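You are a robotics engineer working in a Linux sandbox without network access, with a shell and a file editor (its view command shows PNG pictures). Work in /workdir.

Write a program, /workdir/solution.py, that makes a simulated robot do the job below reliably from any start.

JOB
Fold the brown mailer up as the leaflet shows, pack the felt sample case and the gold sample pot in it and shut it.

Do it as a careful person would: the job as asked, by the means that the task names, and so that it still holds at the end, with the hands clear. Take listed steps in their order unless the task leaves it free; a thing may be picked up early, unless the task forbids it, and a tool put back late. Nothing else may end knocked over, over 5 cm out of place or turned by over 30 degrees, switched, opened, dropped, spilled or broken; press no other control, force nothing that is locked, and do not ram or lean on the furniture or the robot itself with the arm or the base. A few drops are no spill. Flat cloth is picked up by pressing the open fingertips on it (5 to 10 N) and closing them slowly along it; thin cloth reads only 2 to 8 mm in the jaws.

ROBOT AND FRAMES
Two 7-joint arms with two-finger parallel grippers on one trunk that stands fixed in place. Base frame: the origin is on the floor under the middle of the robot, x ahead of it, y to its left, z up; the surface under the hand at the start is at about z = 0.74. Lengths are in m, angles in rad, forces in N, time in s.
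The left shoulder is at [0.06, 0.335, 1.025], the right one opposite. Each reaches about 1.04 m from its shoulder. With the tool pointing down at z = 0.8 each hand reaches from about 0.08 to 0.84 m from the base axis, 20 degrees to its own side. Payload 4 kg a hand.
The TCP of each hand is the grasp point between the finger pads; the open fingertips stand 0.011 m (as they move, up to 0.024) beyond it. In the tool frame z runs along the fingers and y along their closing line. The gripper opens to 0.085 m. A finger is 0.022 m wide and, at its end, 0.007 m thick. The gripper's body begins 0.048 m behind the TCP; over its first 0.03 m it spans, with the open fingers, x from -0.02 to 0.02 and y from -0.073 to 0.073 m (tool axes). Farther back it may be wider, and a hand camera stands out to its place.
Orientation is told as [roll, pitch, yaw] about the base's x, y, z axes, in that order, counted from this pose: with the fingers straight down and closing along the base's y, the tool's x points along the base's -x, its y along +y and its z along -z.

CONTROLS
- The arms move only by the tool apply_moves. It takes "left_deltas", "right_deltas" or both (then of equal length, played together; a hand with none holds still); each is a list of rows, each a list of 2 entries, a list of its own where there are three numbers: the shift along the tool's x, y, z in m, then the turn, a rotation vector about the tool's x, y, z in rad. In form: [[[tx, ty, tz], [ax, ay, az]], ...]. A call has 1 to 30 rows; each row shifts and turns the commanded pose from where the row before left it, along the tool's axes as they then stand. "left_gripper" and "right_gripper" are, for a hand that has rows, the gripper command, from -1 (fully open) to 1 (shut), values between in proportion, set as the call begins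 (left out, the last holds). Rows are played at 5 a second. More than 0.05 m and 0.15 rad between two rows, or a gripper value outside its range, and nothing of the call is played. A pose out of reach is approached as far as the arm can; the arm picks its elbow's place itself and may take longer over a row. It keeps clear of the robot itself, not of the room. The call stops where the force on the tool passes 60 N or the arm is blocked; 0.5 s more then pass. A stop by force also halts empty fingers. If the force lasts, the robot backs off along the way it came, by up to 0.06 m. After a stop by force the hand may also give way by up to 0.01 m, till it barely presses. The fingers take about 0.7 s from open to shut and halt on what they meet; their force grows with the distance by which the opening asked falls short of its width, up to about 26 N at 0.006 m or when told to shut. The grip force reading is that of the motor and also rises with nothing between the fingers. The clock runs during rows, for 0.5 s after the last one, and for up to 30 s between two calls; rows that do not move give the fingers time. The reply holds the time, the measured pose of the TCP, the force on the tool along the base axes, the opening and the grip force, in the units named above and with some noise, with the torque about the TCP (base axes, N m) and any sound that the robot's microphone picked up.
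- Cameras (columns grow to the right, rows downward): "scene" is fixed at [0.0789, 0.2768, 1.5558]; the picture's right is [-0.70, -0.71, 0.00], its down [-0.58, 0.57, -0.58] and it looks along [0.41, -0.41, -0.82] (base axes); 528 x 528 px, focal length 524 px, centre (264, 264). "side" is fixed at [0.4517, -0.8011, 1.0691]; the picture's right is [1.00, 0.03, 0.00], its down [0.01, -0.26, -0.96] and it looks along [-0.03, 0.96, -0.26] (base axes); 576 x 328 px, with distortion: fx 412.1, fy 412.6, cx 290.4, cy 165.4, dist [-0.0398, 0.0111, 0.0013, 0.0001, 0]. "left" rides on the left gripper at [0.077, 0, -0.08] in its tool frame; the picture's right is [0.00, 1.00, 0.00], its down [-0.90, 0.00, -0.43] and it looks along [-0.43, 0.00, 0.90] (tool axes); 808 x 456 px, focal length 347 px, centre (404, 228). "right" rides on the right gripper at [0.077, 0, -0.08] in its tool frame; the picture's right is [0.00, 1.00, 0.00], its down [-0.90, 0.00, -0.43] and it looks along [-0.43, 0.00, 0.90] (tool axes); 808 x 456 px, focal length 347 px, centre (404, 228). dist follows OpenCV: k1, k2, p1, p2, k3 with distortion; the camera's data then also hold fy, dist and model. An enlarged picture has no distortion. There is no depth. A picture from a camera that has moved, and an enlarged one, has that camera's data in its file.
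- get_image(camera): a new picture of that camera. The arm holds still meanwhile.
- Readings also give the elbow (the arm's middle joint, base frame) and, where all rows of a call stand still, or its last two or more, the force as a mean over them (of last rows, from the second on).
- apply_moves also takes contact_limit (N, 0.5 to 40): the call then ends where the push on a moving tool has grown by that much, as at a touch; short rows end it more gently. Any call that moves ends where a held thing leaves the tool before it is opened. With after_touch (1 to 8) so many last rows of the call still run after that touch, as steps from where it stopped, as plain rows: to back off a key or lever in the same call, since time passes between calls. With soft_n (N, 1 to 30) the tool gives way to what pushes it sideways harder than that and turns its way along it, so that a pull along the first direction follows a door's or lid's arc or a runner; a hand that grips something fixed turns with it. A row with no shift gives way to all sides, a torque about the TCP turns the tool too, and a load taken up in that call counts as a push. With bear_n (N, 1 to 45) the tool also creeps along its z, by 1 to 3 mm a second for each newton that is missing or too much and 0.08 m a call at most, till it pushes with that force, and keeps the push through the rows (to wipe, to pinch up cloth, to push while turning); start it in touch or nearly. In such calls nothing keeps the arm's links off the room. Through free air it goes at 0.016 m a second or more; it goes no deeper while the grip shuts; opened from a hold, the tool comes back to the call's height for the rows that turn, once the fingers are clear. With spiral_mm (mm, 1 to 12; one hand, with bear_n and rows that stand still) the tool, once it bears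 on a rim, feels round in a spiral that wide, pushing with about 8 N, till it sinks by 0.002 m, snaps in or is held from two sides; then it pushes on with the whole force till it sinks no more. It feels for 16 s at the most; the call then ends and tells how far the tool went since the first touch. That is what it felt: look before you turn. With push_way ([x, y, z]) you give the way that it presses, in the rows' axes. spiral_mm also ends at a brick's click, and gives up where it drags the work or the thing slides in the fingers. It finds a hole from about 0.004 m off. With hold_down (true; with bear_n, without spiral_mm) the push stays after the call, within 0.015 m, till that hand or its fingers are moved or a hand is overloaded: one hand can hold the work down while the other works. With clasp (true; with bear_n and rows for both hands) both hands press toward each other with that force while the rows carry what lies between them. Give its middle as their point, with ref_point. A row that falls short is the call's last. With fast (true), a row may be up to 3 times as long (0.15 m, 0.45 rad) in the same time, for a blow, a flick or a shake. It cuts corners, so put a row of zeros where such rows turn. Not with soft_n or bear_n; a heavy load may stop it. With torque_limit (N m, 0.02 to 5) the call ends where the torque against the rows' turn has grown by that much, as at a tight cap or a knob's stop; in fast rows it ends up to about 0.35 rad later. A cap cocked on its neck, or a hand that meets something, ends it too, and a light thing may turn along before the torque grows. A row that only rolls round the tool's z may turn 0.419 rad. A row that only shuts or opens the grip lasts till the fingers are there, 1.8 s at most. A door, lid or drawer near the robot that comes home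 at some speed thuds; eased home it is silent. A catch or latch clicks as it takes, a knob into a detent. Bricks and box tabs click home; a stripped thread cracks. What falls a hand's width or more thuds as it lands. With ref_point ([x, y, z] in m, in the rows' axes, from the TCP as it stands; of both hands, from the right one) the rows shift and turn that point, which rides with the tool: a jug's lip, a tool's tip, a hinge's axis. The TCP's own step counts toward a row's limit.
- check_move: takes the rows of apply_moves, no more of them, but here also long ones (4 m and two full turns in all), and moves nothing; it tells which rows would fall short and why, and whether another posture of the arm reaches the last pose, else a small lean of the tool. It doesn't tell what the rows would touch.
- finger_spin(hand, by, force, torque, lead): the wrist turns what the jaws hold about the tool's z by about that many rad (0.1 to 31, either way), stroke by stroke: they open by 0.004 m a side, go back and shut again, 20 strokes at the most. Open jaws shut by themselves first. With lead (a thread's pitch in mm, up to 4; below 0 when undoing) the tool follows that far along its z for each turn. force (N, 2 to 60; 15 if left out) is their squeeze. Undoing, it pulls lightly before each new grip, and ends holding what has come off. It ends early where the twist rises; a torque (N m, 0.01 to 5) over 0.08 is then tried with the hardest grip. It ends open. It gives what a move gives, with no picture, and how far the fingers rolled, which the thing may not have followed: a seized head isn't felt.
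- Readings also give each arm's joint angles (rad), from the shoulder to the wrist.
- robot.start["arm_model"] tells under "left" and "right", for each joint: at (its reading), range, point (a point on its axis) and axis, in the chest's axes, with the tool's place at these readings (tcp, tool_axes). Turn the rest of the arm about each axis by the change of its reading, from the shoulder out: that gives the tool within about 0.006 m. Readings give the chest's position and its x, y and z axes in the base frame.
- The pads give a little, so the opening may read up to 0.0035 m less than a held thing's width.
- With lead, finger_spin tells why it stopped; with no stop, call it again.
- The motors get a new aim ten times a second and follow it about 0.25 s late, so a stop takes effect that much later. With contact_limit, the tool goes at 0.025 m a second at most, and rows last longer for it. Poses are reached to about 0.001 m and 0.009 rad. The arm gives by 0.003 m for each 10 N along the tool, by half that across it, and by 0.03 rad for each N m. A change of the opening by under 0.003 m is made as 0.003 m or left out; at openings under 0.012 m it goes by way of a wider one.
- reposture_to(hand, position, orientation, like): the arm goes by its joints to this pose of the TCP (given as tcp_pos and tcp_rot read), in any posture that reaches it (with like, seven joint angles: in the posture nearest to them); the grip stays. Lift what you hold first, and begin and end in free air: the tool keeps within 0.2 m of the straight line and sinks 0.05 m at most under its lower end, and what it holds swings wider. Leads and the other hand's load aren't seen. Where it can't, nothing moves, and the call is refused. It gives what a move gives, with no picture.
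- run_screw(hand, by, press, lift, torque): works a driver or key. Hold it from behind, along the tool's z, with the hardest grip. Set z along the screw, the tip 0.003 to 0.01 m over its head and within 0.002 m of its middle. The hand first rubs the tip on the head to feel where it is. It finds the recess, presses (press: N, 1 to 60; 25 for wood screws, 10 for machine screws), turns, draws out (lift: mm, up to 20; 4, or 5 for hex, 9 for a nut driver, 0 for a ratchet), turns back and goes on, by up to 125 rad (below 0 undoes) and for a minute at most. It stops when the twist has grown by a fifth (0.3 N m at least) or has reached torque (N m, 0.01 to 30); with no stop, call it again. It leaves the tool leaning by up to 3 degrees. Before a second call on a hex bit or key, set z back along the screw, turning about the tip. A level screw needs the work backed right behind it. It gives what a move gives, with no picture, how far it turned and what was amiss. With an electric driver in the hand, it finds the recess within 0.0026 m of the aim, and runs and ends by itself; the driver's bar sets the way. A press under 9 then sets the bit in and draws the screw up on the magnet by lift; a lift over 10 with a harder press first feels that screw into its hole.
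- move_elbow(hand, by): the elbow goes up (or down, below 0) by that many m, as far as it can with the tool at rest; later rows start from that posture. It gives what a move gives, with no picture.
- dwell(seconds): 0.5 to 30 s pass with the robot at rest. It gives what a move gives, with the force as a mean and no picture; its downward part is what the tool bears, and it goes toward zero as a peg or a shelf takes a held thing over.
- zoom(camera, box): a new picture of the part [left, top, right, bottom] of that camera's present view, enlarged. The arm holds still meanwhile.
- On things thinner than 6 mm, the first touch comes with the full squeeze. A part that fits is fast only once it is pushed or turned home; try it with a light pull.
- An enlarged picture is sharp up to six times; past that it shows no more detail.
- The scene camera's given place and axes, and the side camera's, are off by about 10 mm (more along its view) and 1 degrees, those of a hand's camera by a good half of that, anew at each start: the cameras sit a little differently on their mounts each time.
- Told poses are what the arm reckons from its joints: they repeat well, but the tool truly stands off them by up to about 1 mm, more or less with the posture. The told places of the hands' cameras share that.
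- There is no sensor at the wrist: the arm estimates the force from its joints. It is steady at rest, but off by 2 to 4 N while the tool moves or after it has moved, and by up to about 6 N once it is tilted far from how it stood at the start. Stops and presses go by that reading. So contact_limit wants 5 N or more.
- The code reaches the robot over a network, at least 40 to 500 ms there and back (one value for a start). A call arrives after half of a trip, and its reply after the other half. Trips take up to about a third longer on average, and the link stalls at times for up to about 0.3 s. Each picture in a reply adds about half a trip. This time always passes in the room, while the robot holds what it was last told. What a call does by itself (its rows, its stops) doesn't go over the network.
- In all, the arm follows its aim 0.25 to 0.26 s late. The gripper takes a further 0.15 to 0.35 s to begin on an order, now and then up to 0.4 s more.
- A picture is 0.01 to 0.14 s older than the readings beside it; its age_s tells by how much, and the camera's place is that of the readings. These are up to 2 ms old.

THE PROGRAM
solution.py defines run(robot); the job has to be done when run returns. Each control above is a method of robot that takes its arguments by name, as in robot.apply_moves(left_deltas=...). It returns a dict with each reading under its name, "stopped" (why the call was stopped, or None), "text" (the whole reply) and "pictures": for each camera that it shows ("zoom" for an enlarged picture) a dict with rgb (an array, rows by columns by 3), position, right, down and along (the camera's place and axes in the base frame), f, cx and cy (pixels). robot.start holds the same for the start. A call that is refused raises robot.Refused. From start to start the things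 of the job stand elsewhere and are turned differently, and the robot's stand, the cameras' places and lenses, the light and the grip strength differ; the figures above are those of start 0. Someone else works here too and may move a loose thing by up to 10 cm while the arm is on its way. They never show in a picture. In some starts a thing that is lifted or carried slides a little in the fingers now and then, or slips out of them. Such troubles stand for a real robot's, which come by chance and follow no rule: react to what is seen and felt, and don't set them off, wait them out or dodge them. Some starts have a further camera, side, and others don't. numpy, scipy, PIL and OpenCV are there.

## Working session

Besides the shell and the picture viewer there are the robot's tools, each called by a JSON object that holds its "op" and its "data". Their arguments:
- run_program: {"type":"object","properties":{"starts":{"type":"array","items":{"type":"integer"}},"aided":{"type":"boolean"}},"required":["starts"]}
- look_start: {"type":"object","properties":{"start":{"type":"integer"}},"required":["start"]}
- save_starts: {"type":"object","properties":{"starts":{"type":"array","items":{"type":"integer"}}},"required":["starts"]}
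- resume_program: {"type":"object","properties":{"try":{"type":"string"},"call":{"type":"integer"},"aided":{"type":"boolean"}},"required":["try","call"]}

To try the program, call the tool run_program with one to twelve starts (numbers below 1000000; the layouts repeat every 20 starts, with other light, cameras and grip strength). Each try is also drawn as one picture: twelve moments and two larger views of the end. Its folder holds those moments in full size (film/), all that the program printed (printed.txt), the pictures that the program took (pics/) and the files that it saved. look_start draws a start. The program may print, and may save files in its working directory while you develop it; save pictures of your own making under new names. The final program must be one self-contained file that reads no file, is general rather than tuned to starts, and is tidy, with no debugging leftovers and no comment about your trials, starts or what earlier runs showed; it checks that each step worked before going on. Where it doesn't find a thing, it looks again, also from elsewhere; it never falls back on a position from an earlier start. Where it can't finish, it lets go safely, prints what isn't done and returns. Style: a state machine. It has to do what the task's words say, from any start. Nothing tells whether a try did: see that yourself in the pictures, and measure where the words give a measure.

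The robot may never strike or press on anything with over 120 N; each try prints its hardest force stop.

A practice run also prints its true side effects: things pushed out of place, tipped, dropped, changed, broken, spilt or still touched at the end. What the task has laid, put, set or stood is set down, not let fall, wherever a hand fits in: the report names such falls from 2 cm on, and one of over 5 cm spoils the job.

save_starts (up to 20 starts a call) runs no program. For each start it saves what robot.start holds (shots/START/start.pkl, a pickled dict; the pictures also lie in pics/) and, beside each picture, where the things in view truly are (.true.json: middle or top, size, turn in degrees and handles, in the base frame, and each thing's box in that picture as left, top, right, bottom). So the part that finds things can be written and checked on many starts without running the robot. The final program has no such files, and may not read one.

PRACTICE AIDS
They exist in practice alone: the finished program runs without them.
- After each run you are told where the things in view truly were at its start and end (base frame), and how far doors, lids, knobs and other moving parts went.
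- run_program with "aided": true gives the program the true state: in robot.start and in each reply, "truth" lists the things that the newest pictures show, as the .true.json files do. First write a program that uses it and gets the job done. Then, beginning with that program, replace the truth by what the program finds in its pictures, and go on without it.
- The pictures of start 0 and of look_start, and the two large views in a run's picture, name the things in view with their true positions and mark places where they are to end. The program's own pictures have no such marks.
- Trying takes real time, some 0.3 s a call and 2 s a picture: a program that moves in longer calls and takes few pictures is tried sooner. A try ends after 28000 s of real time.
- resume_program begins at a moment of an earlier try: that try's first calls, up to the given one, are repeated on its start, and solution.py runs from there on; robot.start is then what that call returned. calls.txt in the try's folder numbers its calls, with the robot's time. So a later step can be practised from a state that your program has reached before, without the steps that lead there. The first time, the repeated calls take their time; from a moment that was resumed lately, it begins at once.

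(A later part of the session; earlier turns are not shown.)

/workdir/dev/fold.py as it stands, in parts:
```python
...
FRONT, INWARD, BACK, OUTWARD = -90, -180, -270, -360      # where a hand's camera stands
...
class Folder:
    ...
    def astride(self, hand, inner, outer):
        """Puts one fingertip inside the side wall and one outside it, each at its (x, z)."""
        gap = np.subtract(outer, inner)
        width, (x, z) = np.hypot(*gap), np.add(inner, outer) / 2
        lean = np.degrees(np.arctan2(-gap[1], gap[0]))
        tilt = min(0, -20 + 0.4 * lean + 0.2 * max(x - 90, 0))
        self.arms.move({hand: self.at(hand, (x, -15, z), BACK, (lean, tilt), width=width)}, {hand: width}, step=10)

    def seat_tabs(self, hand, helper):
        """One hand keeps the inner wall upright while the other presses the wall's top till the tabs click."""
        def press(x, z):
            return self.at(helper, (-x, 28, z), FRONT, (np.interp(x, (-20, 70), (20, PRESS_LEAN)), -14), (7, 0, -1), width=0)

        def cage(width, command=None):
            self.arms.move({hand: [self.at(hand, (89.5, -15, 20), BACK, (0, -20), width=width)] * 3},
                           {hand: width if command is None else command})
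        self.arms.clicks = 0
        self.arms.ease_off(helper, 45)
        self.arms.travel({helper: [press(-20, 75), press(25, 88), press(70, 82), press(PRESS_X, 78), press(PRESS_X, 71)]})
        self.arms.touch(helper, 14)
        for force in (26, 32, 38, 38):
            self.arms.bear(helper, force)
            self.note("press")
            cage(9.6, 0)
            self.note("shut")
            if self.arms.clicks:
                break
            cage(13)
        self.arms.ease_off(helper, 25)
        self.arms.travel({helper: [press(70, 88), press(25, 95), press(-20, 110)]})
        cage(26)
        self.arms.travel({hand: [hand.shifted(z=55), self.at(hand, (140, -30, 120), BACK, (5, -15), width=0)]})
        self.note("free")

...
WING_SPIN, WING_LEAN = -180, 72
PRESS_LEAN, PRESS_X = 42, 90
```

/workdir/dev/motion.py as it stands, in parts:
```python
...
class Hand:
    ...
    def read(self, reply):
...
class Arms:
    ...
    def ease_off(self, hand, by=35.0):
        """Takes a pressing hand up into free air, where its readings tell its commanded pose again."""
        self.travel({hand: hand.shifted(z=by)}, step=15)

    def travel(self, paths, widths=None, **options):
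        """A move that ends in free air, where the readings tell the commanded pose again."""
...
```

```bash
cd /workdir && cat dev/lsim.py dev/lrun.py dev/l3.py dev/l4.py dev/geo.py
```

```text
"""Local stand-in: hinged blank + two floating hands, same calls as the real robot."""
import numpy as np, mujoco, cv2, pickle
from scipy.spatial import ConvexHull
from scipy.spatial.transform import Rotation as Rot
from PIL import Image
from ik import Arm
R0=np.diag([-1.,1,-1]); T=2.8; ZT=0.74
def mx(p): return [(-x,y) for x,y in p]
def my(p): return [(x,-y) for x,y in p]
def rect(x0,x1,y0,y1): return [(x0,y0),(x1,y0),(x1,y1),(x0,y1)]
EAR=[(90,59.5),(138,59.5),(141.5,62.5),(141.5,96.3),(117.5,110.6),(90,112.8)]
WING=[(82.1,118),(88,118),(100,123),(117,139),(133,163),(133,200),(82.1,218.5)]
TUCK=[(-80,225),(80,225),(80,258),(74,272),(60,277.5),(-60,277.5),(-74,272),(-80,258)]
# name: parent, pivot, axis, outline, crease length
P={'front':('base',(0,-56.5),(-1,0),rect(-90,90,-115.1,-56.5),180),
   'back':('base',(0,56.5),(1,0),rect(-90,90,56.5,115.7),180),
   'lid':('back',(0,115.7),(1,0),rect(-83.5,83.5,115.7,225),167),
   'tuck':('lid',(0,225),(1,0),TUCK,160)}
for s,f,k in(('r',lambda p:p,1),('l',mx,-1)):
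    P[s+'fe']=('front',(90*k,0),(0,-k),f(my(EAR)),54); P[s+'be']=('back',(90*k,0),(0,-k),f(EAR),54)
    P[s+'wing']=('lid',(82.1*k,0),(0,-k),f(WING),100)
    P[s+'out']=('base',(93.2*k,0),(0,-k),f(rect(93.2,152.3,-57.3,57.3)),113)
    P[s+'top']=(s+'out',(152.3*k,0),(0,-k),f(rect(152.3,159.1,-53,53)),106)
    P[s+'in']=(s+'top',(159.1*k,0),(0,-k),f([(159.1,-53),(216.3,-52),(216.3,52),(159.1,53)]),106)
NAMES=list(P)
def v(a): return ' '.join(f'{x/1000:.6f}' for x in np.ravel(a))
def build(mu):
    meshes=[]; 
    def mesh(pts):
        meshes.append(f'<mesh name="m{len(meshes)}" vertex="{v(pts)}"/>'); return f'm{len(meshes)-1}'
    def slab(o): return mesh([(x,y,z) for x,y in o for z in(-T/2,T/2)])
    def body(n):
        par,pv,ax,o,L=P[n]; k=0.86*L/1000
        return (f'<body name="{n}"><joint name="{n}" pos="{v([*pv,0])}" axis="{ax[0]} {ax[1]} 0" stiffness="{k}" damping="{k*0.03}" frictionloss="{k*0.03}" armature="4e-5" range="-178 178" solreffriction="0.004 1" solimpfriction="0.99 0.999 0.001"/>'
                f'<geom class="card" type="mesh" mesh="{slab(o)}"/>'+''.join(body(c) for c in P if P[c][0]==n)+'</body>')
    box=f'<body name="base" pos="0.45 0 0.7414"><joint type="free" name="base" armature="0"/><geom class="card" type="mesh" mesh="{slab(rect(-93.2,93.2,-56.5,56.5))}"/>'+''.join(body(c) for c in P if P[c][0]=='base')+'</body>'
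    def prism(yz,hx,k=1): return mesh([(x,k*y,z) for y,z in yz for x in(-hx,hx)])
    def cyl(r,z0,z1): return mesh([(r*np.cos(a),r*np.sin(a),z) for a in np.arange(12)*np.pi/6 for z in(z0,z1)])
    def cub(x0,x1,y,z0,z1): return mesh([(x,yy,z) for x in(x0,x1) for yy in(-y,y) for z in(z0,z1)])
    hands='';eq='';act=''
    for i,h in enumerate(('left','right')):
        ct=2<<i; g=lambda m,nm,cl='hand': f'<geom name="{h}_{nm}" class="{cl}" type="mesh" mesh="{m}" contype="{ct}" conaffinity="{7-ct}"/>'
        cam=mesh([(82+a*.9*12+c*-.43*12,b*12,-101+a*.43*12+c*.9*12) for a in(-1,1) for b in(-1,1) for c in(-1,1)])
        s=f'<body name="{h}" pos="0.4 {0.3-0.6*i} 1.1" gravcomp="1"><freejoint name="{h}"/><inertial pos="0 0 0" mass="3" diaginertia=".03 .03 .03"/><site name="{h}"/>'
        s+=g(prism([(-20,-50),(20,-50),(42,-82),(37,-101),(-37,-101),(-42,-82)],15),'palm')+g(cyl(38.5,-101,-310),'body')+g(cub(-55,-32,14,-123,-84),'block')+g(cam,'cam')+g(cub(37,79,45,-171,-135),'bump')
        s+=g(mesh([(x,y,z+d) for x,z in((37,-122),(74,-107)) for y in(-6,6) for d in(-5,5)]),'strut')
        for j,k in enumerate((1,-1)):
            J=lambda nm,y,z: f'<joint name="{h}{nm}{j}" pos="{v([0,k*y,z])}" axis="{k} 0 0" armature="0.002" damping="0.02"/><inertial pos="0 0 0" mass=".02" diaginertia="1e-5 1e-5 1e-5"/>'
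            s+=f'<body gravcomp="1">{J("k",13.2,-77.5)}'+g(prism([(8,-73),(17,-83),(55,-37),(46,-29)],17,k),f'knuckle{j}')
            s+=f'<body gravcomp="1">{J("f",50.2,-33.5)}'+g(cub(0,0,0,0,0) if 0 else mesh([(x,k*y,z) for x in(-11,11) for y in(42.7,49.4) for z in(-26.5,11)]),f'pad{j}','pad')
            s+=g(prism([(48,-30),(55.7,-30),(55.7,0),(54,4.5),(48,4.5)],7.5,k),f'back{j}')+g(prism([(44,-36),(55.7,-26),(70,-34),(72,-44),(62,-46),(46,-40)],11,k),f'foll{j}')+'</body></body>'
            s+=f'<body gravcomp="1">{J("d",30.6,-83.5)}'+g(prism([(56,-93),(68,-94),(75,-38),(63,-36)],13.5,k),f'coup{j}')+'</body>'
            sr='solref="0.004 1" solimp="0.99 0.999 0.001"'
            eq+=f'<joint joint1="{h}f{j}" joint2="{h}k{j}" polycoef="0 -1 0 0 0" {sr}/><joint joint1="{h}d{j}" joint2="{h}k{j}" {sr}/>'
        eq+=f'<joint joint1="{h}k0" joint2="{h}k1" {sr}/>'
        hands+=s+f'</body><body name="{h}m" mocap="true"><site name="{h}m"/></body>'
        act+=f'<position name="{h}g" joint="{h}k0" kp="55" kv="0.6" forcerange="-2.9 2.9"/>'
    items=f'<body name="case" pos="0.5 0.4 0.7485"><freejoint name="case"/><geom name="case" type="box" size=".029 .021 .0085" mass="0.03" conaffinity="7"/></body><body name="pot" pos="0.5 -0.4 0.7485"><freejoint name="pot"/><geom name="pot" type="cylinder" size=".022 .0085" mass="0.03" conaffinity="7"/></body>'
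    return f'''<mujoco><option timestep="0.001" integrator="implicitfast" cone="elliptic" impratio="10"/>
<default><geom solref="0.003 1" solimp="0.97 0.995 0.0005" friction="{mu['table']} 0.002 0.0001"/>
<default class="card"><geom density="190" friction="{mu['card']} 0.002 0.0001" conaffinity="7"/></default>
<default class="hand"><geom priority="1" friction="{mu['hand']} 0.002 0.0001"/></default><default class="pad"><geom priority="2" friction="{mu['pad']} 0.002 0.0001"/></default></default>
<asset>{''.join(meshes)}</asset><worldbody><geom name="table" type="plane" pos="0 0 0.74" size="2 2 1" conaffinity="7"/>{box}{hands}{items}</worldbody><equality>{eq}</equality><actuator>{act}</actuator></mujoco>'''
def qof(w): return np.arctan2(37,44)-np.arcsin((37-(85.4-w)/2)/57.49)
def wof(q): return 85.4-2*(37-57.49*np.sin(np.arctan2(37,44)-q))
class Refused(Exception): pass
class Local:
    Refused=Refused
    def __init__(s,pose=(0.45,0,-90),**mu):
        s.mu=dict(dict(M=1.05,soft=0.8,card=0.4,table=0.45,hand=0.5,pad=0.7),**mu)
        s.m=m=mujoco.MjModel.from_xml_string(build(s.mu)); s.d=d=mujoco.MjData(m)
        s.qa=np.array([m.joint(n).qposadr[0] for n in NAMES]); s.acc=np.zeros(len(NAMES)); s.ji=np.array([m.joint(n).id for n in NAMES]); s.len=np.array([P[n][4] for n in NAMES])/1000
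        a=np.radians(pose[2]); d.qpos[:7]=[pose[0],pose[1],0.7414,np.cos(a/2),0,0,np.sin(a/2)]
        s.cmd={'left':(np.array([0.45,0.13,1.05]),R0),'right':(np.array([0.45,-0.3,1.05]),R0)}
        s.aim=dict(s.cmd); s.grip={'left':85.4,'right':85.4}; s.gw=dict(s.grip); s.gd={'left':0,'right':0}
        for h,(p,R) in s.cmd.items():
            a=m.joint(h).qposadr[0]; d.qpos[a:a+7]=[*p,*Rot.from_matrix(R).as_quat(scalar_first=True)]
        s.arm={h:Arm(h) for h in s.cmd}; s.kin={}; s.F={h:np.zeros(3) for h in s.cmd}; s.log={}; s.frames=[]; s.latched={'l':False,'r':False}; s.trace=[]
        s.bid={h:m.body(h).id for h in s.cmd}; s.dof={h:m.joint(h).dofadr[0] for h in s.cmd}
        for h in s.cmd: m.dof_damping[s.dof[h]:s.dof[h]+6]=[220,220,220,2.5,2.5,2.5]
        for h in s.cmd:
            A=s.arm[h]; c,C,_,_=A.fk(A.q)
            for t in np.linspace(0,1,10): A.follow(c+t*(s.cmd[h][0]-c),R0)
        mujoco.mj_forward(m,d); s.start=s.reply(None); s.every=0; s.next=0
        s.gname=[m.geom(i).name or m.body(m.geom_bodyid[i]).name for i in range(m.ngeom)]
    def state(s): return pickle.dumps((s.d,s.m.qpos_spring.copy(),s.acc,s.cmd,s.aim,s.grip,s.gw,s.latched,s.arm))
    def restore(s,b):
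        d,q,s.acc,s.cmd,s.aim,s.grip,s.gw,s.latched,s.arm=pickle.loads(b); mujoco.mj_copyData(s.d,s.m,d); s.m.qpos_spring[:]=q; s.start=s.reply(None)
    def pose(s,h): return s.d.xpos[s.bid[h]].copy(),s.d.xmat[s.bid[h]].reshape(3,3).copy()
    def tick(s):
        m,d=s.m,s.d
        for i,h in enumerate(s.cmd):
            p,R=s.pose(h); q,Q=s.aim[h]
            s.F[h]=F=R@((R.T@(q-p))*[1700,1700,2300]); E=Q@R.T
            d.xfrc_applied[s.bid[h]]=[*F,*(33*0.5*np.array([E[2,1]-E[1,2],E[0,2]-E[2,0],E[1,0]-E[0,1]]))]
            if s.gd[h]>0: s.gd[h]-=0.005
            else: s.gw[h]+=np.clip(s.grip[h]-s.gw[h],-0.6,0.6)
            d.ctrl[i]=qof(s.gw[h])
        mujoco.mj_step(m,d,5)
        q=d.qpos[s.qa]; s.acc=np.maximum(s.acc,abs(q)); y=np.maximum(0.227,0.13+0.425*s.acc)
        s.sg=np.where(abs(q)>=s.acc-1e-9,np.sign(q),getattr(s,'sg',np.ones(len(q)))); yr=np.maximum(0.227,0.6*y); m.qpos_spring[s.qa]=np.clip(m.qpos_spring[s.qa],q-np.where(s.sg>0,y,yr),q+np.where(s.sg>0,yr,y))
        m.jnt_stiffness[s.ji]=s.len*s.mu['M']*np.interp(s.acc,[0.227,1.2,2.1],[1,s.mu['soft'],s.mu['soft']*0.85])/y
        a=s.angles()
        for k in 'lr':
            if not s.latched[k] and a[k+'out']>84 and a[k+'top']>80 and abs(a[k+'out']+a[k+'top']+a[k+'in']-270)<3.5:
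                s.latched[k]=True; s.heard='heard: click, click'; s.log['CLICK']=1
            if s.latched[k]:
                for n in('out','top','in'): j=m.joint(k+n); m.qpos_spring[j.qposadr[0]]=np.pi/2; m.jnt_stiffness[j.id]=3; m.dof_damping[j.dofadr[0]]=0.03
        if int(d.time*200)%10==0:
            f=np.zeros(6)
            for i in range(d.ncon):
                a,b=sorted((s.gname[d.contact.geom[i][0]],s.gname[d.contact.geom[i][1]]),key=lambda n:not n.startswith(('left','right')))
                if a.startswith(('left_','right_')):
                    mujoco.mj_contactForce(m,d,i,f); s.log[a+':'+b]=max(s.log.get(a+':'+b,0),f[0])
        if s.every and d.time>=s.next: s.snap(); s.next=d.time+s.every
    def put(s,**ang):
        for n,a in ang.items():
            i=NAMES.index(n); s.d.qpos[s.qa[i]]=s.m.qpos_spring[s.qa[i]]=np.radians(a); s.acc[i]=np.radians(abs(a)/0.575+13) if a else 0
    def angles(s): return dict(zip(NAMES,np.degrees(s.d.qpos[s.qa])))
    def boxpose(s):
        R=s.d.xmat[1].reshape(3,3); return s.d.xpos[1].copy(),np.degrees(np.arctan2(R[1,0],R[0,0])),np.degrees(np.arccos(min(1,R[2,2])))
    def reply(s,stop):
        r={'stopped':stop,'text':getattr(s,'heard',''),'time':round(s.d.time,2)}; s.heard=''
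        for h in s.cmd:
            p,R=s.pose(h); r[h+'_tcp_pos']=p.round(4).tolist(); r[h+'_tcp_rot']=Rot.from_matrix(R@R0).as_euler('xyz').round(3).tolist()
            r[h+'_elbow']=s.arm[h].fk(s.arm[h].q)[2][3].tolist(); r[h+'_joint angles']=s.arm[h].q.tolist(); r[h+'_ft_force']=(-s.F[h]).round(1).tolist(); r[h+'_gripper_width']=round(wof(s.d.joint(h+'k0').qpos[0])/1000,4)
        return r
    def move_elbow(s,hand,by):
        A=s.arm[hand]; A.follow(*s.cmd[hand]); z=A.P[3][2]
        while (A.P[3][2]-z)/by<1 and A.swivel(np.array([0,0,np.sign(by)])): pass
        return s.dwell(1)
    def reposture_to(s,hand,position,orientation,like):
        A=s.arm[hand]; A.q=np.array(like,float); A.follow(*s.cmd[hand],n=30,k0=0)
        return s.dwell(1)
    def dwell(s,seconds):
        for _ in range(int(seconds*200)): s.tick()
        return s.reply(None)
    def apply_moves(s,left_deltas=None,right_deltas=None,left_gripper=None,right_gripper=None,contact_limit=None,bear_n=None,hold_down=None,push_way=None):
        rows={h:r for h,r in(('left',left_deltas),('right',right_deltas)) if r}
        for h,g in(('left',left_gripper),('right',right_gripper)):
            if g is not None and h in rows: s.grip[h]=85.4*(1-g)/2-(4 if g>0.99 else 0); s.gd[h]=0.15
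        F0={h:s.F[h].copy() for h in rows}; stop=None
        for i in range(len(next(iter(rows.values())))):
            a={}
            for h,r in rows.items():
                t,w=np.array(r[i][0]),np.array(r[i][1])
                if np.linalg.norm(t)>0.05 or np.linalg.norm(w)>(0.419 if np.linalg.norm([*t*10,*w[:2]])<1e-6 else 0.15): raise Refused('row too long')
                p,R=s.cmd[h]; a[h]=(p,R@t,R,Rot.from_rotvec(w/40).as_matrix()); s.cmd[h]=(p+R@t,R@Rot.from_rotvec(w).as_matrix())
            for h in rows:
                A=s.arm[h]; e=A.follow(*s.cmd[h]); H=h[0].upper()
                for k,val,bad in(('miss',e*1000,2),('reach',np.linalg.norm(A.P[5]-A.P[1])*1000,715),('q6',abs(np.degrees(A.q[5])),110),('q7',abs(np.degrees(A.q[6])),168),('near',300-A.P[5][0]*1000,100),('min',300-np.linalg.norm(A.P[5]-A.P[1])*1000,45),('elb',max(A.P[3][1],A.P[5][1])*1000,350)):
                    if val>bad:
                        if k=='miss' and val>s.kin.get(H+k,0): s.missq=np.degrees(A.q).round()
                        s.kin[H+k]=max(s.kin.get(H+k,0),val)
            n=40 if not contact_limit else int(max(40,max(np.linalg.norm(x[1]) for x in a.values())/0.025*200))
            for k in range(1,n+1):
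                for h,(p,t,R,dR) in a.items():
                    s.aim[h]=(p+t*k/n,s.aim[h][1]@dR if k<=40 else s.aim[h][1])
                s.tick()
                for h in rows:
                    Fc=s.F[h]-220*s.d.qvel[s.dof[h]:s.dof[h]+3]
                    if (contact_limit and k>10 and np.linalg.norm(Fc-F0[h])>contact_limit) or (np.linalg.norm(Fc)>60 and np.linalg.norm(s.d.qvel[s.dof[h]:s.dof[h]+3])<0.03): stop='contact' if contact_limit else 'force passed its limit'
                if stop: break
            if stop:
                for h in rows: s.cmd[h]=s.pose(h)
            s.aim=dict(s.cmd)
            if stop: break
        if bear_n:
            for _ in range(300):
                for h in rows:
                    p,R=s.cmd[h]; u=R@np.array(push_way or [0,0,1.]); s.cmd[h]=s.aim[h]=(p+u*np.clip((bear_n-s.F[h]@u)*0.002,-.02,.02)*0.005,R)
                s.tick()
        for _ in range(100): s.tick()
        return s.reply(stop)
    def draw(s,az,el,size=(420,340),scale=1100,at=(0,20,70)):
        m,d=s.m,s.d; W,H=size; c,yaw,_=s.boxpose(); B=Rot.from_euler('z',getattr(s,'vyaw',yaw),degrees=True).as_matrix()
        az,el=np.radians([az,el]); fw=B@np.array([-np.sin(az)*np.cos(el),np.cos(az)*np.cos(el),-np.sin(el)]); rt=B@np.array([np.cos(az),np.sin(az),0]); dn=np.cross(fw,rt)
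        V=np.stack([rt,dn,fw]); o=np.array([c[0],c[1],ZT])+B@np.array(at)/1000
        img=np.full((H,W,3),235,np.uint8); zb=np.full((H,W),9.,'f')
        if not hasattr(s,'hull'):
            s.hull={}
            for g in range(1,m.ngeom):
                if m.geom_type[g]==7: k=m.geom_dataid[g]; p=m.mesh_vert[m.mesh_vertadr[k]:m.mesh_vertadr[k]+m.mesh_vertnum[k]].astype(float)
                elif m.geom_type[g]==6: p=np.array([(x,y,z) for x in(-1,1) for y in(-1,1) for z in(-1,1)])*m.geom_size[g]
                else: p=np.array([(.022*np.cos(a),.022*np.sin(a),z) for a in np.arange(12)*np.pi/6 for z in(-.0085,.0085)])
                h=ConvexHull(p); F={}
                for f,e in zip(h.simplices,h.equations): F.setdefault(tuple(e[:3].round(2)+0),set()).update(f)
                s.hull[g]=(p,[(np.array(n),list(i)) for n,i in F.items()])
        X,Y=np.meshgrid(np.arange(W,dtype='f'),np.arange(H,dtype='f'))
        for g,(p,faces) in s.hull.items():
            R=V@d.geom_xmat[g].reshape(3,3); q=p@R.T+V@(d.geom_xpos[g]-o); nm=s.gname[g]
            col=np.array((120,150,230) if nm.startswith('left') else (120,210,130) if nm.startswith('right') else (230,60,60) if nm in('pot','case') else (225,170,110))*(1.15 if 'pad' in nm else 1)
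            uv=q[:,:2]*scale+[W/2,H/2]
            for n,i in faces:
                n=R@n
                if n[2]>-0.02: continue
                poly=cv2.convexHull((uv[i]*16).astype('i')); x,y,w,h=cv2.boundingRect(poly//16); x0,y0,x1,y1=max(x,0),max(y,0),min(x+w+1,W),min(y+h+1,H)
                if x1<=x0 or y1<=y0: continue
                k=np.zeros((y1-y0,x1-x0),np.uint8); pp=poly-np.array([x0*16,y0*16],'i'); cv2.fillConvexPoly(k,pp,2,8,4); cv2.polylines(k,[pp],True,1,1,8,4)
                z=np.clip(q[i[0],2]-(n[0]*(X[y0:y1,x0:x1]-uv[i[0],0])+n[1]*(Y[y0:y1,x0:x1]-uv[i[0],1]))/scale/n[2],q[i,2].min(),q[i,2].max())
                ok=(k>0)&(z<zb[y0:y1,x0:x1]+1e-4); zb[y0:y1,x0:x1][ok]=z[ok]
                img[y0:y1,x0:x1][ok]=np.clip(col*(0.55-0.45*n[2])*np.where(k[ok]==1,0.45,1)[:,None],0,255)
        return img
    views=[(35,30)]; kw={}
    def snap(s,tag=''):
        for az,el in s.views:
            im=s.draw(az,el,**s.kw); cv2.putText(im,f'{s.d.time:.1f} {tag}',(4,14),0,0.45,(0,0,0)); s.frames.append(im)
    def sheet(s,name='t.png',cols=4):
        f=s.frames+[s.frames[0]*0]*(-len(s.frames)%cols)
        Image.fromarray(np.vstack([np.hstack(f[i:i+cols]) for i in range(0,len(f),cols)])).save(name); s.frames=[]
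if __name__=='__main__':
    import time
    r=Local(); t=time.time(); r.apply_moves(right_deltas=[[[0,0.03,0.025],[0,0,0]]]*8,right_gripper=1,left_deltas=[[[0,-0.02,0.025],[0,0,0.1]]]*8); print(time.time()-t,r.d.time,r.reply(None),r.m.body_subtreemass[1])
    r.views=[(35,30),(0,0),(90,0),(0,89)]; r.snap(); r.sheet()
import sys,os,pickle,time; sys.path.insert(0,'dev')
from lsim import *
from motion import *
def setup(load=None,pose=(0.37,0,-90),**mu):
    r=Local(pose,**mu); 
    if load: b,aims=pickle.load(open(f'/tmp/{load}.pk','rb')); r.restore(b)
    A=Arms(r)
    if load:
        for h,(a,w) in zip(A.hands,aims): h.aim=a; h.width=w
    return r,A
def save(r,A,name): pickle.dump((r.state(),[(h.aim,h.width) for h in A.hands]),open(f'/tmp/{name}.pk','wb'))
def frame(r):
    c,yaw,_=r.boxpose(); return Frame(c[0]*1000,c[1]*1000,740,yaw)
def rep(r,tag,snap=True):
    c,yaw,t=r.boxpose()
    print(f'{tag:10s} t{r.d.time:.0f} box',(c*1000).round().astype(int),round(yaw,1),round(t,1),' '.join(f'{k}{a:.0f}' for k,a in r.angles().items() if abs(a)>2),'|',' '.join(f"{k.replace('right_','R').replace('left_','L')}={f:.0f}" for k,f in r.log.items() if f>0.2),*[f'!{k}={v:.0f}' for k,v in r.kin.items()],r.missq if any('miss' in k for k in r.kin) else ''); r.log={}; r.kin={}
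    if snap: r.snap(tag)
exec(open('dev/fold.py').read())
def folder(r,A):
    f=Folder(A); f.frame=frame(r); f.note=lambda t: rep(r,t); return f
exec(open('dev/seq.py').read())
from lrun import *
import sys
r,A=setup('p2'); L,R=A.hands; f=folder(r,A)
r.views=[(0,8)]; r.kw=dict(scale=1800,at=(90,0,70)); loc=lambda:frame(r)
try:
    phase3(f,A,L,R,loc); save(r,A,'p3')
finally: r.sheet(cols=5)
from lrun import *
r,A=setup('p3'); L,R=A.hands; f=folder(r,A)
r.views=[(0,20)]; r.kw=dict(scale=1000,at=(0,0,110)); loc=lambda:frame(r)
try:
    phase4(f,A,L,R,loc); save(r,A,'p4')
finally: r.sheet(cols=6)
import json,glob,numpy as np,collections
from scipy.optimize import least_squares
S=[]
for s in range(20):
    th={}
    for f in glob.glob(f'shots/{s}/pics/*.true.json'):
        for t in json.load(open(f))['things']: th[t['name'].replace('brown mailer ','')]=t
    S.append(th)
keys=sorted({(n,k) for th in S for n,t in th.items() if 'pivot' in t for k in('pivot','centre','handles') if k in t})
poses=[np.array([*th['brown mailer']['centre'][:2],np.radians(th['brown mailer']['yaw'])]) for th in S]
def get(th,n,k):
    v=th[n][k]; return np.array(v[0] if k=='handles' else v)[:2]
for it in range(10):
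    M={}
    for n,k in keys:
        L=[]
        for th,p in zip(S,poses):
            if n in th:
                d=get(th,n,k)-p[:2]; c,s=np.cos(p[2]),np.sin(p[2]); L.append([c*d[0]+s*d[1],-s*d[0]+c*d[1]])
        M[n,k]=(np.mean(L,0),np.std(L,0),len(L))
    for i,th in enumerate(S):
        def f(p):
            c,s=np.cos(p[2]),np.sin(p[2]); R=np.array([[c,-s],[s,c]])
            return np.concatenate([p[:2]+R@M[n,k][0]-get(th,n,k) for n,k in keys if n in th]+[p[:2]-th['brown mailer']['centre'][:2]])
        poses[i]=least_squares(f,poses[i]).x
for k,v in M.items(): print(k,np.round(v[0]*1000,1),np.round(v[1]*1000,1),v[2])
np.save('dev/true_poses.npy',np.array(poses))
names=collections.Counter(n for th in S for n in th); print(names)
```

```bash
cd /workdir && ls runs | tail -8; ls runs/032_start14; sed -n 195,235p runs/032_start14/calls.txt | cut -c1-200; grep -v "^  #" runs/032_start14/printed.txt | tail -40 | cut -c1-260
```

```text
028_start14
029_start14
030_start14
030_start17
031_start14
031_start17
032_start14
032_start17
calls.txt
film
film.png
pics
printed.txt
s1.png
s2.png
s3.png
sheet.png
solution.py
195 276.2 s apply_moves
196 279.8 s apply_moves
197 280.0 s get_image
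198 280.2 s get_image
199 282.2 s apply_moves
200 284.2 s apply_moves
201 285.5 s apply_moves
202 285.6 s get_image
203 285.9 s get_image
204 289.3 s apply_moves
205 293.3 s apply_moves
206 293.5 s zoom
207 295.3 s apply_moves
208 300.2 s apply_moves
209 303.9 s apply_moves
210 304.0 s zoom
211 306.4 s apply_moves
212 306.5 s zoom
213 306.8 s get_image
214 307.0 s get_image
215 308.6 s apply_moves
216 310.6 s apply_moves
217 314.9 s apply_moves
218 315.1 s zoom
219 316.2 s apply_moves
220 317.4 s apply_moves
221 319.1 s apply_moves
222 321.1 s apply_moves
223 321.3 s zoom
224 324.4 s apply_moves
225 324.6 s zoom
226 325.8 s apply_moves
227 330.0 s apply_moves
228 330.1 s zoom
229 331.7 s apply_moves
230 333.6 s apply_moves
231 333.7 s zoom
232 335.8 s apply_moves
233 336.0 s zoom
234 337.5 s apply_moves
235 337.7 s zoom
raised    #134 t204 [0.455, -0.014, 0.742] -90.0 1 back78 front82 lbe-36 lfe-42 rbe89 rfe89 rin-12 rout88 rtop-3 L[-4,4,33]w0e[0,-1,1] R[3,-4,-11]w3e[-1,-1,-7] E371
regrip    #139 t210 [0.455, -0.014, 0.741] -90.0 0 back82 front82 lbe-35 lfe-42 rbe90 rfe90 rin-5 rout90 L[-4,4,31]w0e[0,0,0] R[0,-4,1]w3e[1,0,1] E371
bent      #141 t213 [0.455, -0.014, 0.741] -90.0 0 back82 front82 lbe-35 lfe-42 rbe66 rfe73 rin10 rout18 rtop73 L[-4,3,31]w0e[0,0,0] R[0,-7,4]w3e[0,-2,1] E371
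let go    #143 t217 [0.456, -0.014, 0.741] -90.0 0 back80 front82 lbe-35 lfe-42 rbe72 rfe74 rin11 rtop37 L[-4,3,31]w0e[0,0,0] R[0,-4,0]w40e[1,1,0] E371
roll      #146 t221 [0.456, -0.014, 0.741] -90.0 0 back80 front82 lbe-35 lfe-42 rbe72 rfe74 rin11 rout36 rtop37 L[-4,3,31]w0e[0,0,0] R[0,-2,-1]w48e[0,1,-1] E371
roll      #148 t223 [0.456, -0.014, 0.741] -90.0 0 back80 front82 lbe-35 lfe-42 rbe80 rfe81 rin22 rout54 rtop51 L[-4,3,31]w0e[0,0,0] R[0,-1,1]w48e[0,0,0] E371
roll      #150 t225 [0.456, -0.014, 0.741] -90.0 0 back80 front82 lbe-35 lfe-42 rbe86 rfe86 rin29 rout74 rtop61 L[-4,3,31]w0e[0,0,0] R[1,-3,1]w48e[0,1,0] E371
roll      #152 t226 [0.456, -0.014, 0.741] -90.0 0 back80 front82 lbe-35 lfe-42 rbe89 rfe89 rin29 rout89 rtop61 L[-4,3,31]w0e[0,0,0] R[1,-2,1]w48e[0,1,0] E371
roll      #154 t228 [0.456, -0.015, 0.741] -90.0 0 back80 front82 lbe-35 lfe-42 rbe93 rfe91 rin40 rout90 rtop67 L[-3,3,31]w0e[0,0,0] R[0,-4,1]w42e[0,0,0] E371
roll      #156 t230 [0.456, -0.015, 0.741] -90.0 0 back81 front82 lbe-35 lfe-42 rbe94 rfe92 rin69 rout90 rtop72 L[-4,3,31]w0e[0,0,0] R[-1,-4,5]w30e[0,0,2] E371
roll      #159 t233 [0.456, -0.015, 0.741] -90.0 0 back82 front82 lbe-35 lfe-42 rbe92 rfe91 rin96 rout90 rtop70 L[-3,3,31]w0e[0,0,0] R[0,-5,3]w18e[0,-1,2] E371
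nudge     #162 t236 [0.456, -0.015, 0.741] -90.0 0 back82 front82 lbe-35 lfe-42 rbe90 rfe89 rin105 rout90 rtop70 L[-3,3,31]w0e[0,0,0] R[0,2,5]w17e[0,3,2] E371
nudge     #165 t238 [0.456, -0.015, 0.741] -90.0 0 back82 front82 lbe-35 lfe-42 rbe90 rfe90 rin111 rout90 rtop68 L[-3,3,31]w0e[0,0,0] R[0,0,2]w14e[0,0,0] E371
nudge     #168 t240 [0.456, -0.015, 0.741] -90.0 0 back82 front82 lbe-35 lfe-42 rbe90 rfe90 rin112 rout90 rtop68 L[-3,3,31]w0e[0,0,0] R[0,-4,-1]w14e[0,-1,0] E371
press     #174 t248 [0.455, -0.014, 0.741] -89.0 0 back82 front82 lbe-35 rbe89 rfe89 rin104 rout90 rtop71 tuck4 L[-2,1,17]w0e[2,-1,10] R[0,-3,-2]w14e[0,0,0] E459
shut      #177 t251 [0.455, -0.014, 0.742] -89.0 0 back83 front83 lbe-35 rbe90 rfe90 rin110 rout90 rtop70 tuck4 L[-2,4,16]w0e[2,0,9] R[-1,-5,0]w9e[0,-1,0] E460
open      #179 t253 [0.456, -0.014, 0.743] -90.0 1 back83 front83 lbe-35 rbe90 rfe90 rin106 rout90 rtop73 tuck4 L[-2,3,15]w0e[2,0,9] R[0,-3,0]w14e[0,0,0] E459
press     #181 t254 [0.456, -0.014, 0.743] -90.0 1 back83 front83 lbe-35 rbe90 rfe90 rin102 rout90 rtop77 tuck4 L[-1,3,19]w0e[2,-1,11] R[0,-3,-1]w14e[0,0,0] E461
shut      #184 t256 [0.456, -0.014, 0.742] -90.0 0 back86 front87 lbe-35 rbe90 rfe90 rin100 rout90 rtop80 tuck4 L[-1,3,18]w0e[2,0,11] R[0,-4,0]w9e[0,-2,0] E462
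open      #186 t258 [0.471, -0.017, 0.743] -99.0 1 back88 front88 lbe-35 rbe90 rfe90 rin98 rout90 rtop81 tuck4 L[1,4,0]w0e[2,1,-1] R[-1,-4,-1]w14e[0,-1,0] E457
free      #191 t265 [0.469, -0.016, 0.741] -98.0 0 back88 front88 lbe-35 rbe90 rfe90 rin98 rout90 rtop81 tuck4 L[-2,0,0]w0e[1,-1,0] R[2,-1,-1]w26e[0,-1,0] E453
frame [469.1 -16.  -97.5]
frame [469.  -16.6 -97.4]
ear       #206 t293 [0.469, -0.017, 0.741] -97.0 0 back88 front88 lbe133 lfe-42 rbe90 rfe90 rin98 rout90 rtop81 L[-1,4,-2]w0e[-1,-1,0] R[-4,-4,33]w0e[0,1,-2] E411
ear       #210 t304 [0.469, -0.016, 0.741] -97.0 0 back88 front88 lbe67 lfe150 rbe90 rfe90 rin98 rout90 rtop81 L[2,2,-1]w0e[0,0,0] R[-4,-4,33]w0e[1,1,-2] E155
ears      #212 t306 [0.469, -0.016, 0.741] -97.0 0 back88 front88 lfe76 rbe90 rfe90 rin98 rout90 rtop81 L[0,1,0]w0e[0,-1,0] R[-4,-3,32]w0e[1,1,-2] E119
frame [469.5 -16.3 -97.3]
lifted    #218 t315 [0.47, -0.016, 0.741] -97.0 0 back88 front88 lbe67 lfe76 lin60 rbe90 rfe90 rin98 rout90 rtop81 L[-2,13,16]w86e[2,8,6] R[-3,-3,32]w0e[0,0,0] E81
pinched   #223 t321 [0.47, -0.016, 0.741] -97.0 0 back88 front88 lbe67 lfe76 lin73 lout5 ltop12 rbe90 rfe90 rin98 rout90 rtop81 L[3,-1,1]w3e[1,-1,-1] R[-4,-3,32]w0e[0,0,0] E129
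raised    #225 t324 [0.469, -0.015, 0.743] -97.0 1 back87 front87 lfe89 lin-11 lout85 ltop-3 rbe90 rfe90 rin98 rout90 rtop81 L[2,2,-11]w3e[0,3,-4] R[-6,-4,34]w0e[0,1,1] E135
let go    #228 t330 [0.469, -0.014, 0.741] -97.0 0 back87 front88 lfe82 lin12 rbe90 rfe90 rin98 rout90 rtop81 L[0,1,0]w48e[-1,0,-1] R[-4,-2,31]w0e[0,2,0] E93
roll      #231 t334 [0.469, -0.014, 0.741] -97.0 0 back87 front88 lin12 lout38 rbe90 rfe90 rin98 rout90 rtop81 L[1,1,1]w48e[0,1,0] R[-4,-2,31]w0e[0,2,0] E175
roll      #233 t336 [0.469, -0.014, 0.741] -97.0 0 back88 front88 lfe83 lin14 lout43 rbe90 rfe90 rin98 rout90 rtop81 L[-2,2,0]w48e[0,1,-1] R[-4,-1,30]w0e[0,2,0] E169
roll      #235 t338 [0.469, -0.014, 0.741] -97.0 0 back88 front88 lbe86 lfe86 lin11 lout62 rbe90 rfe90 rin98 rout90 rtop81 L[1,7,4]w48e[2,3,1] R[-3,-2,31]w0e[0,2,0] E162
roll      #237 t339 [0.469, -0.014, 0.741] -97.0 0 back88 front88 lbe90 lfe91 lin-37 lout90 ltop3 rbe90 rfe90 rin98 rout90 rtop81 L[1,12,19]w48e[4,7,9] R[-3,-2,30]w0e[0,2,0] E154
roll      #239 t341 [0.469, -0.014, 0.741] -97.0 0 back88 front88 lbe90 lfe91 lin-28 lout90 ltop7 rbe90 rfe90 rin98 rout90 rtop81 L[11,10,25]w42e[10,7,14] R[-3,-2,30]w0e[0,2,0] E127
roll      #241 t342 [0.469, -0.014, 0.742] -96.0 0 back88 front88 lbe90 lfe91 lin-80 lout90 ltop57 rbe90 rfe90 rin98 rout90 rtop81 L[18,11,45]w29e[15,12,23] R[-4,-2,31]w0e[0,2,0] E89
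roll      #243 t344 [0.468, -0.014, 0.742] -95.0 0 back88 front88 lbe90 lfe90 lin-120 lout91 ltop101 rbe90 rfe90 rin98 rout90 rtop81 L[21,7,50]w20e[15,10,25] R[-5,-1,33]w0e[0,2,0] E52
TROUBLE stopped in row 5 (left hand): the force on the tool passed its limit at 60 N (the readings are from after the stop); the commanded pose is now the measured one
trouble   #245 t346 [0.47, -0.016, 0.742] -96.0 0 back88 front88 lbe88 lfe88 lin-83 lout79 ltop90 rfe90 rin98 rout90 rtop81 L[3,2,10]w17e[0,0,0] R[-1,-2,3]w0e[0,0,0] E28
```

```bash
cd /workdir && python - <<'E'
import re
s=open('dev/fold.py').read()
s=s.replace("PRESS_LEAN, PRESS_X = 42, 90","PRESS_LEAN, PRESS_X = 50, 90")
s=s.replace("""        self.arms.ease_off(helper, 25)
        self.arms.travel({helper: [press(70, 88), press(25, 95), press(-20, 110)]})""","""        self.arms.ease_off(helper, 12)
        self.arms.travel({helper: [press(70, 82), press(25, 88), press(-20, 100)]})""")
open('dev/fold.py','w').write(s)
E
time python dev/l3.py 2>&1 | tail -8 | cut -c1-330
```

```text
roll       t172 box [455 -53 741] -89.3 0.0 front83 back83 tuck15 rfe88 rbe88 rout80 rtop64 rin34 lfe-44 lbe-44 | Lpad0:base=38 Rpad1:rin=2 Rpad0:rout=4 
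roll       t173 box [455 -53 741] -89.1 0.0 front83 back83 tuck15 rfe89 rbe89 rout84 rtop71 rin40 lfe-44 lbe-44 | Lpad0:base=39 Rpad1:rin=3 Rpad0:rout=5 
roll       t174 box [455 -53 741] -89.0 0.0 front84 back84 tuck15 rfe89 rbe89 rout88 rtop96 rin47 lfe-44 lbe-44 | Lpad0:base=39 Rpad1:rin=5 Rpad0:rout=8 
roll       t175 box [455 -53 741] -88.9 0.0 front84 back84 tuck15 rfe89 rbe89 rout89 rtop103 rin63 lfe-44 lbe-44 | Lpad0:base=38 Rpad1:rin=4 Rpad0:rout=6 
roll       t175 box [455 -53 741] -88.9 0.0 front84 back84 tuck15 rfe89 rbe89 rout89 rtop97 rin78 lfe-44 lbe-44 | Lpad0:base=36 Rpad1:rin=19 Rpad0:rout=11 
press      t183 box [456 -55 743] -89.7 0.8 front85 back84 tuck15 rfe89 rbe89 rout89 rtop97 rin79 lfe-44 lbe-44 | Lpad0:base=26 Rpad1:rin=6 Rpad0:rout=4 Lpad0:rtop=25 Lpad1:rtop=1 
shut       t184 box [458 -56 741] -90.7 0.0 front85 back84 tuck15 rfe89 rbe89 rout90 rtop91 rin90 lfe-44 lbe-44 | Rpad0:rout=26 Lpad0:rtop=27 Lpad1:rtop=1 Rpad1:rin=25 CLICK=1 Lback0:rtop=15 
free       t190 box [459 -56 741] -91.4 0.0 front85 back84 tuck15 rfe90 rbe90 rout90 rtop90 rin90 lfe-44 lbe-44 | Rpad0:rout=25 Lpad0:rtop=17 Lback0:rtop=14 Rpad1:rin=26 Lcoup1:Rbump=19 
real	0m12.444s
user	0m12.427s
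sys	0m0.103s
```

```bash
cd /workdir && python - <<'E'
s=open('dev/fold.py').read()
s=s.replace("(89.5, -15, 20), BACK, (0, -20)","(89.5, -19, 20), BACK, (0, -24)")
s=s.replace("(x, -15, z), BACK","(x, -19, z), BACK").replace("tilt = min(0, -20 + 0.4 * lean + 0.2 * max(x - 90, 0))","tilt = min(0, -24 + 0.45 * lean + 0.2 * max(x - 90, 0))")
s=s.replace("""        self.arms.ease_off(helper, 12)
        self.arms.travel({helper: [press(70, 82), press(25, 88), press(-20, 100)]})""","""        self.arms.ease_off(helper, 10)
        self.arms.travel({helper: [press(65, 76), press(25, 84), press(-20, 100)]})""")
s=s.replace("press(25, 88), press(70, 82), press(PRESS_X, 78), press(PRESS_X, 71)","press(25, 84), press(65, 78), press(PRESS_X, 73)")
open('dev/fold.py','w').write(s)
E
time python dev/l3.py 2>&1 | tail -12 | cut -c1-330;  python dev/l4.py 2>&1 | tail -18 | cut -c1-330
```

```text
roll       t167 box [454 -55 741] -90.1 0.0 front83 back83 tuck15 rfe79 rbe79 rout43 rtop38 rin12 lfe-44 lbe-44 | Lpad0:base=38 Rpad1:rout=5 Rpad0:rtop=16 Rpad1:rtop=12 Rpad0:rin=10 Rpad1:rin=1 Rknuckle0:rin=1 
roll       t168 box [454 -54 741] -89.9 0.0 front83 back83 tuck15 rfe79 rbe79 rout43 rtop38 rin12 lfe-44 lbe-44 | Lpad0:base=38 
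roll       t169 box [455 -54 741] -89.7 0.0 front83 back83 tuck15 rfe82 rbe82 rout55 rtop49 rin21 lfe-44 lbe-44 | Lpad0:base=37 Rpad1:rin=1 
roll       t171 box [455 -53 741] -89.5 0.0 front83 back83 tuck15 rfe85 rbe85 rout65 rtop64 rin34 lfe-44 lbe-44 | Lpad0:base=38 Rpad1:rin=3 
roll       t172 box [455 -53 741] -89.3 0.0 front83 back83 tuck15 rfe88 rbe88 rout81 rtop65 rin34 lfe-44 lbe-44 | Lpad0:base=38 Rpad1:rin=2 Rpad0:rout=3 
roll       t173 box [455 -53 741] -89.2 0.0 front83 back83 tuck15 rfe89 rbe89 rout85 rtop72 rin40 lfe-44 lbe-44 | Lpad0:base=38 Rpad1:rin=2 Rpad0:rout=3 
roll       t174 box [455 -53 741] -89.0 0.0 front84 back84 tuck15 rfe89 rbe89 rout88 rtop96 rin47 lfe-44 lbe-44 | Lpad0:base=38 Rpad1:rin=4 Rpad0:rout=7 
roll       t175 box [455 -53 741] -88.9 0.0 front85 back85 tuck15 rfe89 rbe89 rout89 rtop104 rin63 lfe-44 lbe-44 | Lpad0:base=38 Rpad1:rin=3 Rpad0:rout=10 
roll       t175 box [455 -53 741] -88.9 0.0 front85 back85 tuck15 rfe89 rbe89 rout89 rtop97 rin79 lfe-44 lbe-44 | Lpad0:base=35 Rpad1:rin=17 Rpad0:rout=9 
press      t183 box [456 -55 741] -89.3 0.0 front84 back85 tuck15 rfe89 rbe89 rout89 rtop98 rin78 lfe-44 lbe-44 | Lpad0:base=26 Rpad0:rout=2 Rpad1:rin=4 Rknuckle1:front=0 Lpad0:rtop=14 Lback0:rtop=22 Lpad0:rout=0 
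shut       t184 box [457 -54 741] -90.4 0.0 front84 back85 tuck15 rfe89 rbe89 rout89 rtop92 rin89 lfe-44 lbe-44 | Rknuckle1:front=0 Rpad0:rout=25 Lpad0:rtop=5 Lback0:rtop=29 Rpad1:rin=25 CLICK=1 
free       t190 box [459 -55 741] -91.3 0.0 front84 back85 tuck15 rfe90 rbe90 rout90 rtop90 rin90 lfe-44 lbe-44 | Rpad0:rout=25 Lback0:rtop=24 Rpad1:rin=29 Rknuckle1:front=0 
ears       t224 box [459 -55 741] -91.3 0.0 front81 back86 tuck15 rfe90 rbe90 rout90 rtop90 rin90 lfe73 lbe70 | Rpad1:base=32 Lknuckle0:lfe=2 Lfoll0:lfe=2 Lback0:lfe=1 
lifted     t231 box [459 -56 741] -91.3 0.0 front82 back86 tuck15 rfe90 rbe90 rout90 rtop90 rin90 lfe74 lbe70 lin61 | Rpad1:base=32 Lpad1:table=5 Lpad1:lin=8 Lpad0:lfe=0 
pinched    t235 box [459 -56 741] -91.3 0.0 front82 back86 tuck15 rfe90 rbe90 rout90 rtop90 rin90 lfe74 lbe70 lout3 ltop9 lin78 | Rpad1:base=32 Lpad1:lin=11 Lpad0:lin=16 
raised     t238 box [458 -56 741] -91.1 0.0 front81 back81 tuck15 rfe90 rbe90 rout90 rtop90 rin90 lfe89 lbe89 lout88 ltop-4 lin-12 | Rpad1:base=34 Lpad0:lin=29 Lpad1:lin=27 
regrip     t242 box [458 -56 741] -91.1 0.0 front82 back81 tuck15 rfe90 rbe90 rout90 rtop90 rin90 lfe89 lbe89 lout88 | Rpad1:base=38 Lpad0:lin=24 Lpad1:lin=21 Lknuckle0:lin=2 Lpad1:ltop=27 Lpad0:ltop=17 
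bent       t245 box [459 -56 741] -91.0 0.0 front82 back82 tuck15 rfe90 rbe90 rout90 rtop90 rin90 lfe74 lbe71 lout19 ltop80 lin2 | Rpad1:base=38 Lpad0:ltop=24 Lpad1:ltop=15 Lpad0:lin=7 Lpad1:lin=10 Lpad0:lout=9 
roll       t250 box [459 -56 741] -91.0 0.0 front82 back81 tuck15 rfe90 rbe90 rout90 rtop90 rin90 lfe76 lbe75 lout39 ltop39 lin12 | Rpad1:base=37 Lpad0:lout=4 Lpad0:ltop=21 Lpad1:ltop=14 Lpad0:lin=5 Lpad1:lin=9 Lknuckle1:lin=1 
roll       t251 box [459 -56 741] -91.0 0.0 front82 back81 tuck15 rfe90 rbe90 rout90 rtop90 rin90 lfe76 lbe75 lout39 ltop39 lin12 | Rpad1:base=32 
roll       t253 box [459 -56 741] -91.0 0.0 front82 back81 tuck15 rfe90 rbe90 rout90 rtop90 rin90 lfe83 lbe83 lout60 ltop45 lin17 | Rpad1:base=32 Lback0:lin=0 Lpad0:lin=0 
roll       t254 box [459 -56 741] -90.9 0.0 front82 back81 tuck15 rfe90 rbe90 rout90 rtop90 rin90 lfe87 lbe87 lout78 ltop58 lin27 | Rpad1:base=32 Lpad0:lin=1 
roll       t255 box [459 -56 741] -90.9 0.0 front82 back81 tuck15 rfe90 rbe90 rout90 rtop90 rin90 lfe90 lbe90 lout90 ltop62 lin29 | Rpad1:base=32 Lpad0:lin=2 !Lelb=352 
roll       t256 box [459 -56 741] -90.8 0.0 front82 back82 tuck15 rfe90 rbe90 rout90 rtop90 rin90 lfe89 lbe89 lout86 ltop72 lin39 | Rpad1:base=41 Lpad0:lin=2 
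roll       t257 box [459 -56 741] -90.8 0.0 front82 back82 tuck15 rfe90 rbe90 rout90 rtop90 rin90 lfe89 lbe89 lout88 ltop94 lin49 | Rpad1:base=38 Lpad0:lin=6 Lpad1:lout=8 
roll       t258 box [459 -56 741] -90.7 0.0 front83 back83 tuck15 rfe90 rbe90 rout90 rtop90 rin90 lfe89 lbe89 lout89 ltop99 lin67 | Rpad1:base=38 Lpad1:lout=10 Lpad0:lin=4 
roll       t259 box [459 -56 741] -90.7 0.0 front84 back84 tuck15 rfe90 rbe90 rout90 rtop90 rin90 lfe89 lbe89 lout89 ltop97 lin78 | Rpad1:base=38 Lpad1:lout=9 Lpad0:lin=8 
press      t267 box [458 -54 741] -90.0 0.1 front84 back84 tuck15 rfe90 rbe90 rout90 rtop90 rin90 lfe89 lbe89 lout89 ltop98 lin78 | Rpad1:base=32 Lpad1:lout=3 Lpad0:lin=4 Rpad1:ltop=27 Rpad0:ltop=1 
shut       t268 box [454 -54 741] -90.9 0.1 front84 back85 tuck15 rfe90 rbe90 rout90 rtop90 rin90 lfe89 lbe89 lout90 ltop91 lin90 | Lpad1:lout=30 Rpad1:ltop=36 Lpad0:lin=26 Rpad0:ltop=4 CLICK=1 
free       t274 box [457 -55 741] -90.8 0.0 front84 back85 tuck15 rfe90 rbe90 rout90 rtop90 rin90 lfe90 lbe90 lout90 ltop90 lin90 | Lpad1:lout=30 Rpad0:ltop=1 Rpad1:ltop=26 Lpad0:lin=26 
real	0m12.408s
user	0m12.551s
sys	0m0.045s
```

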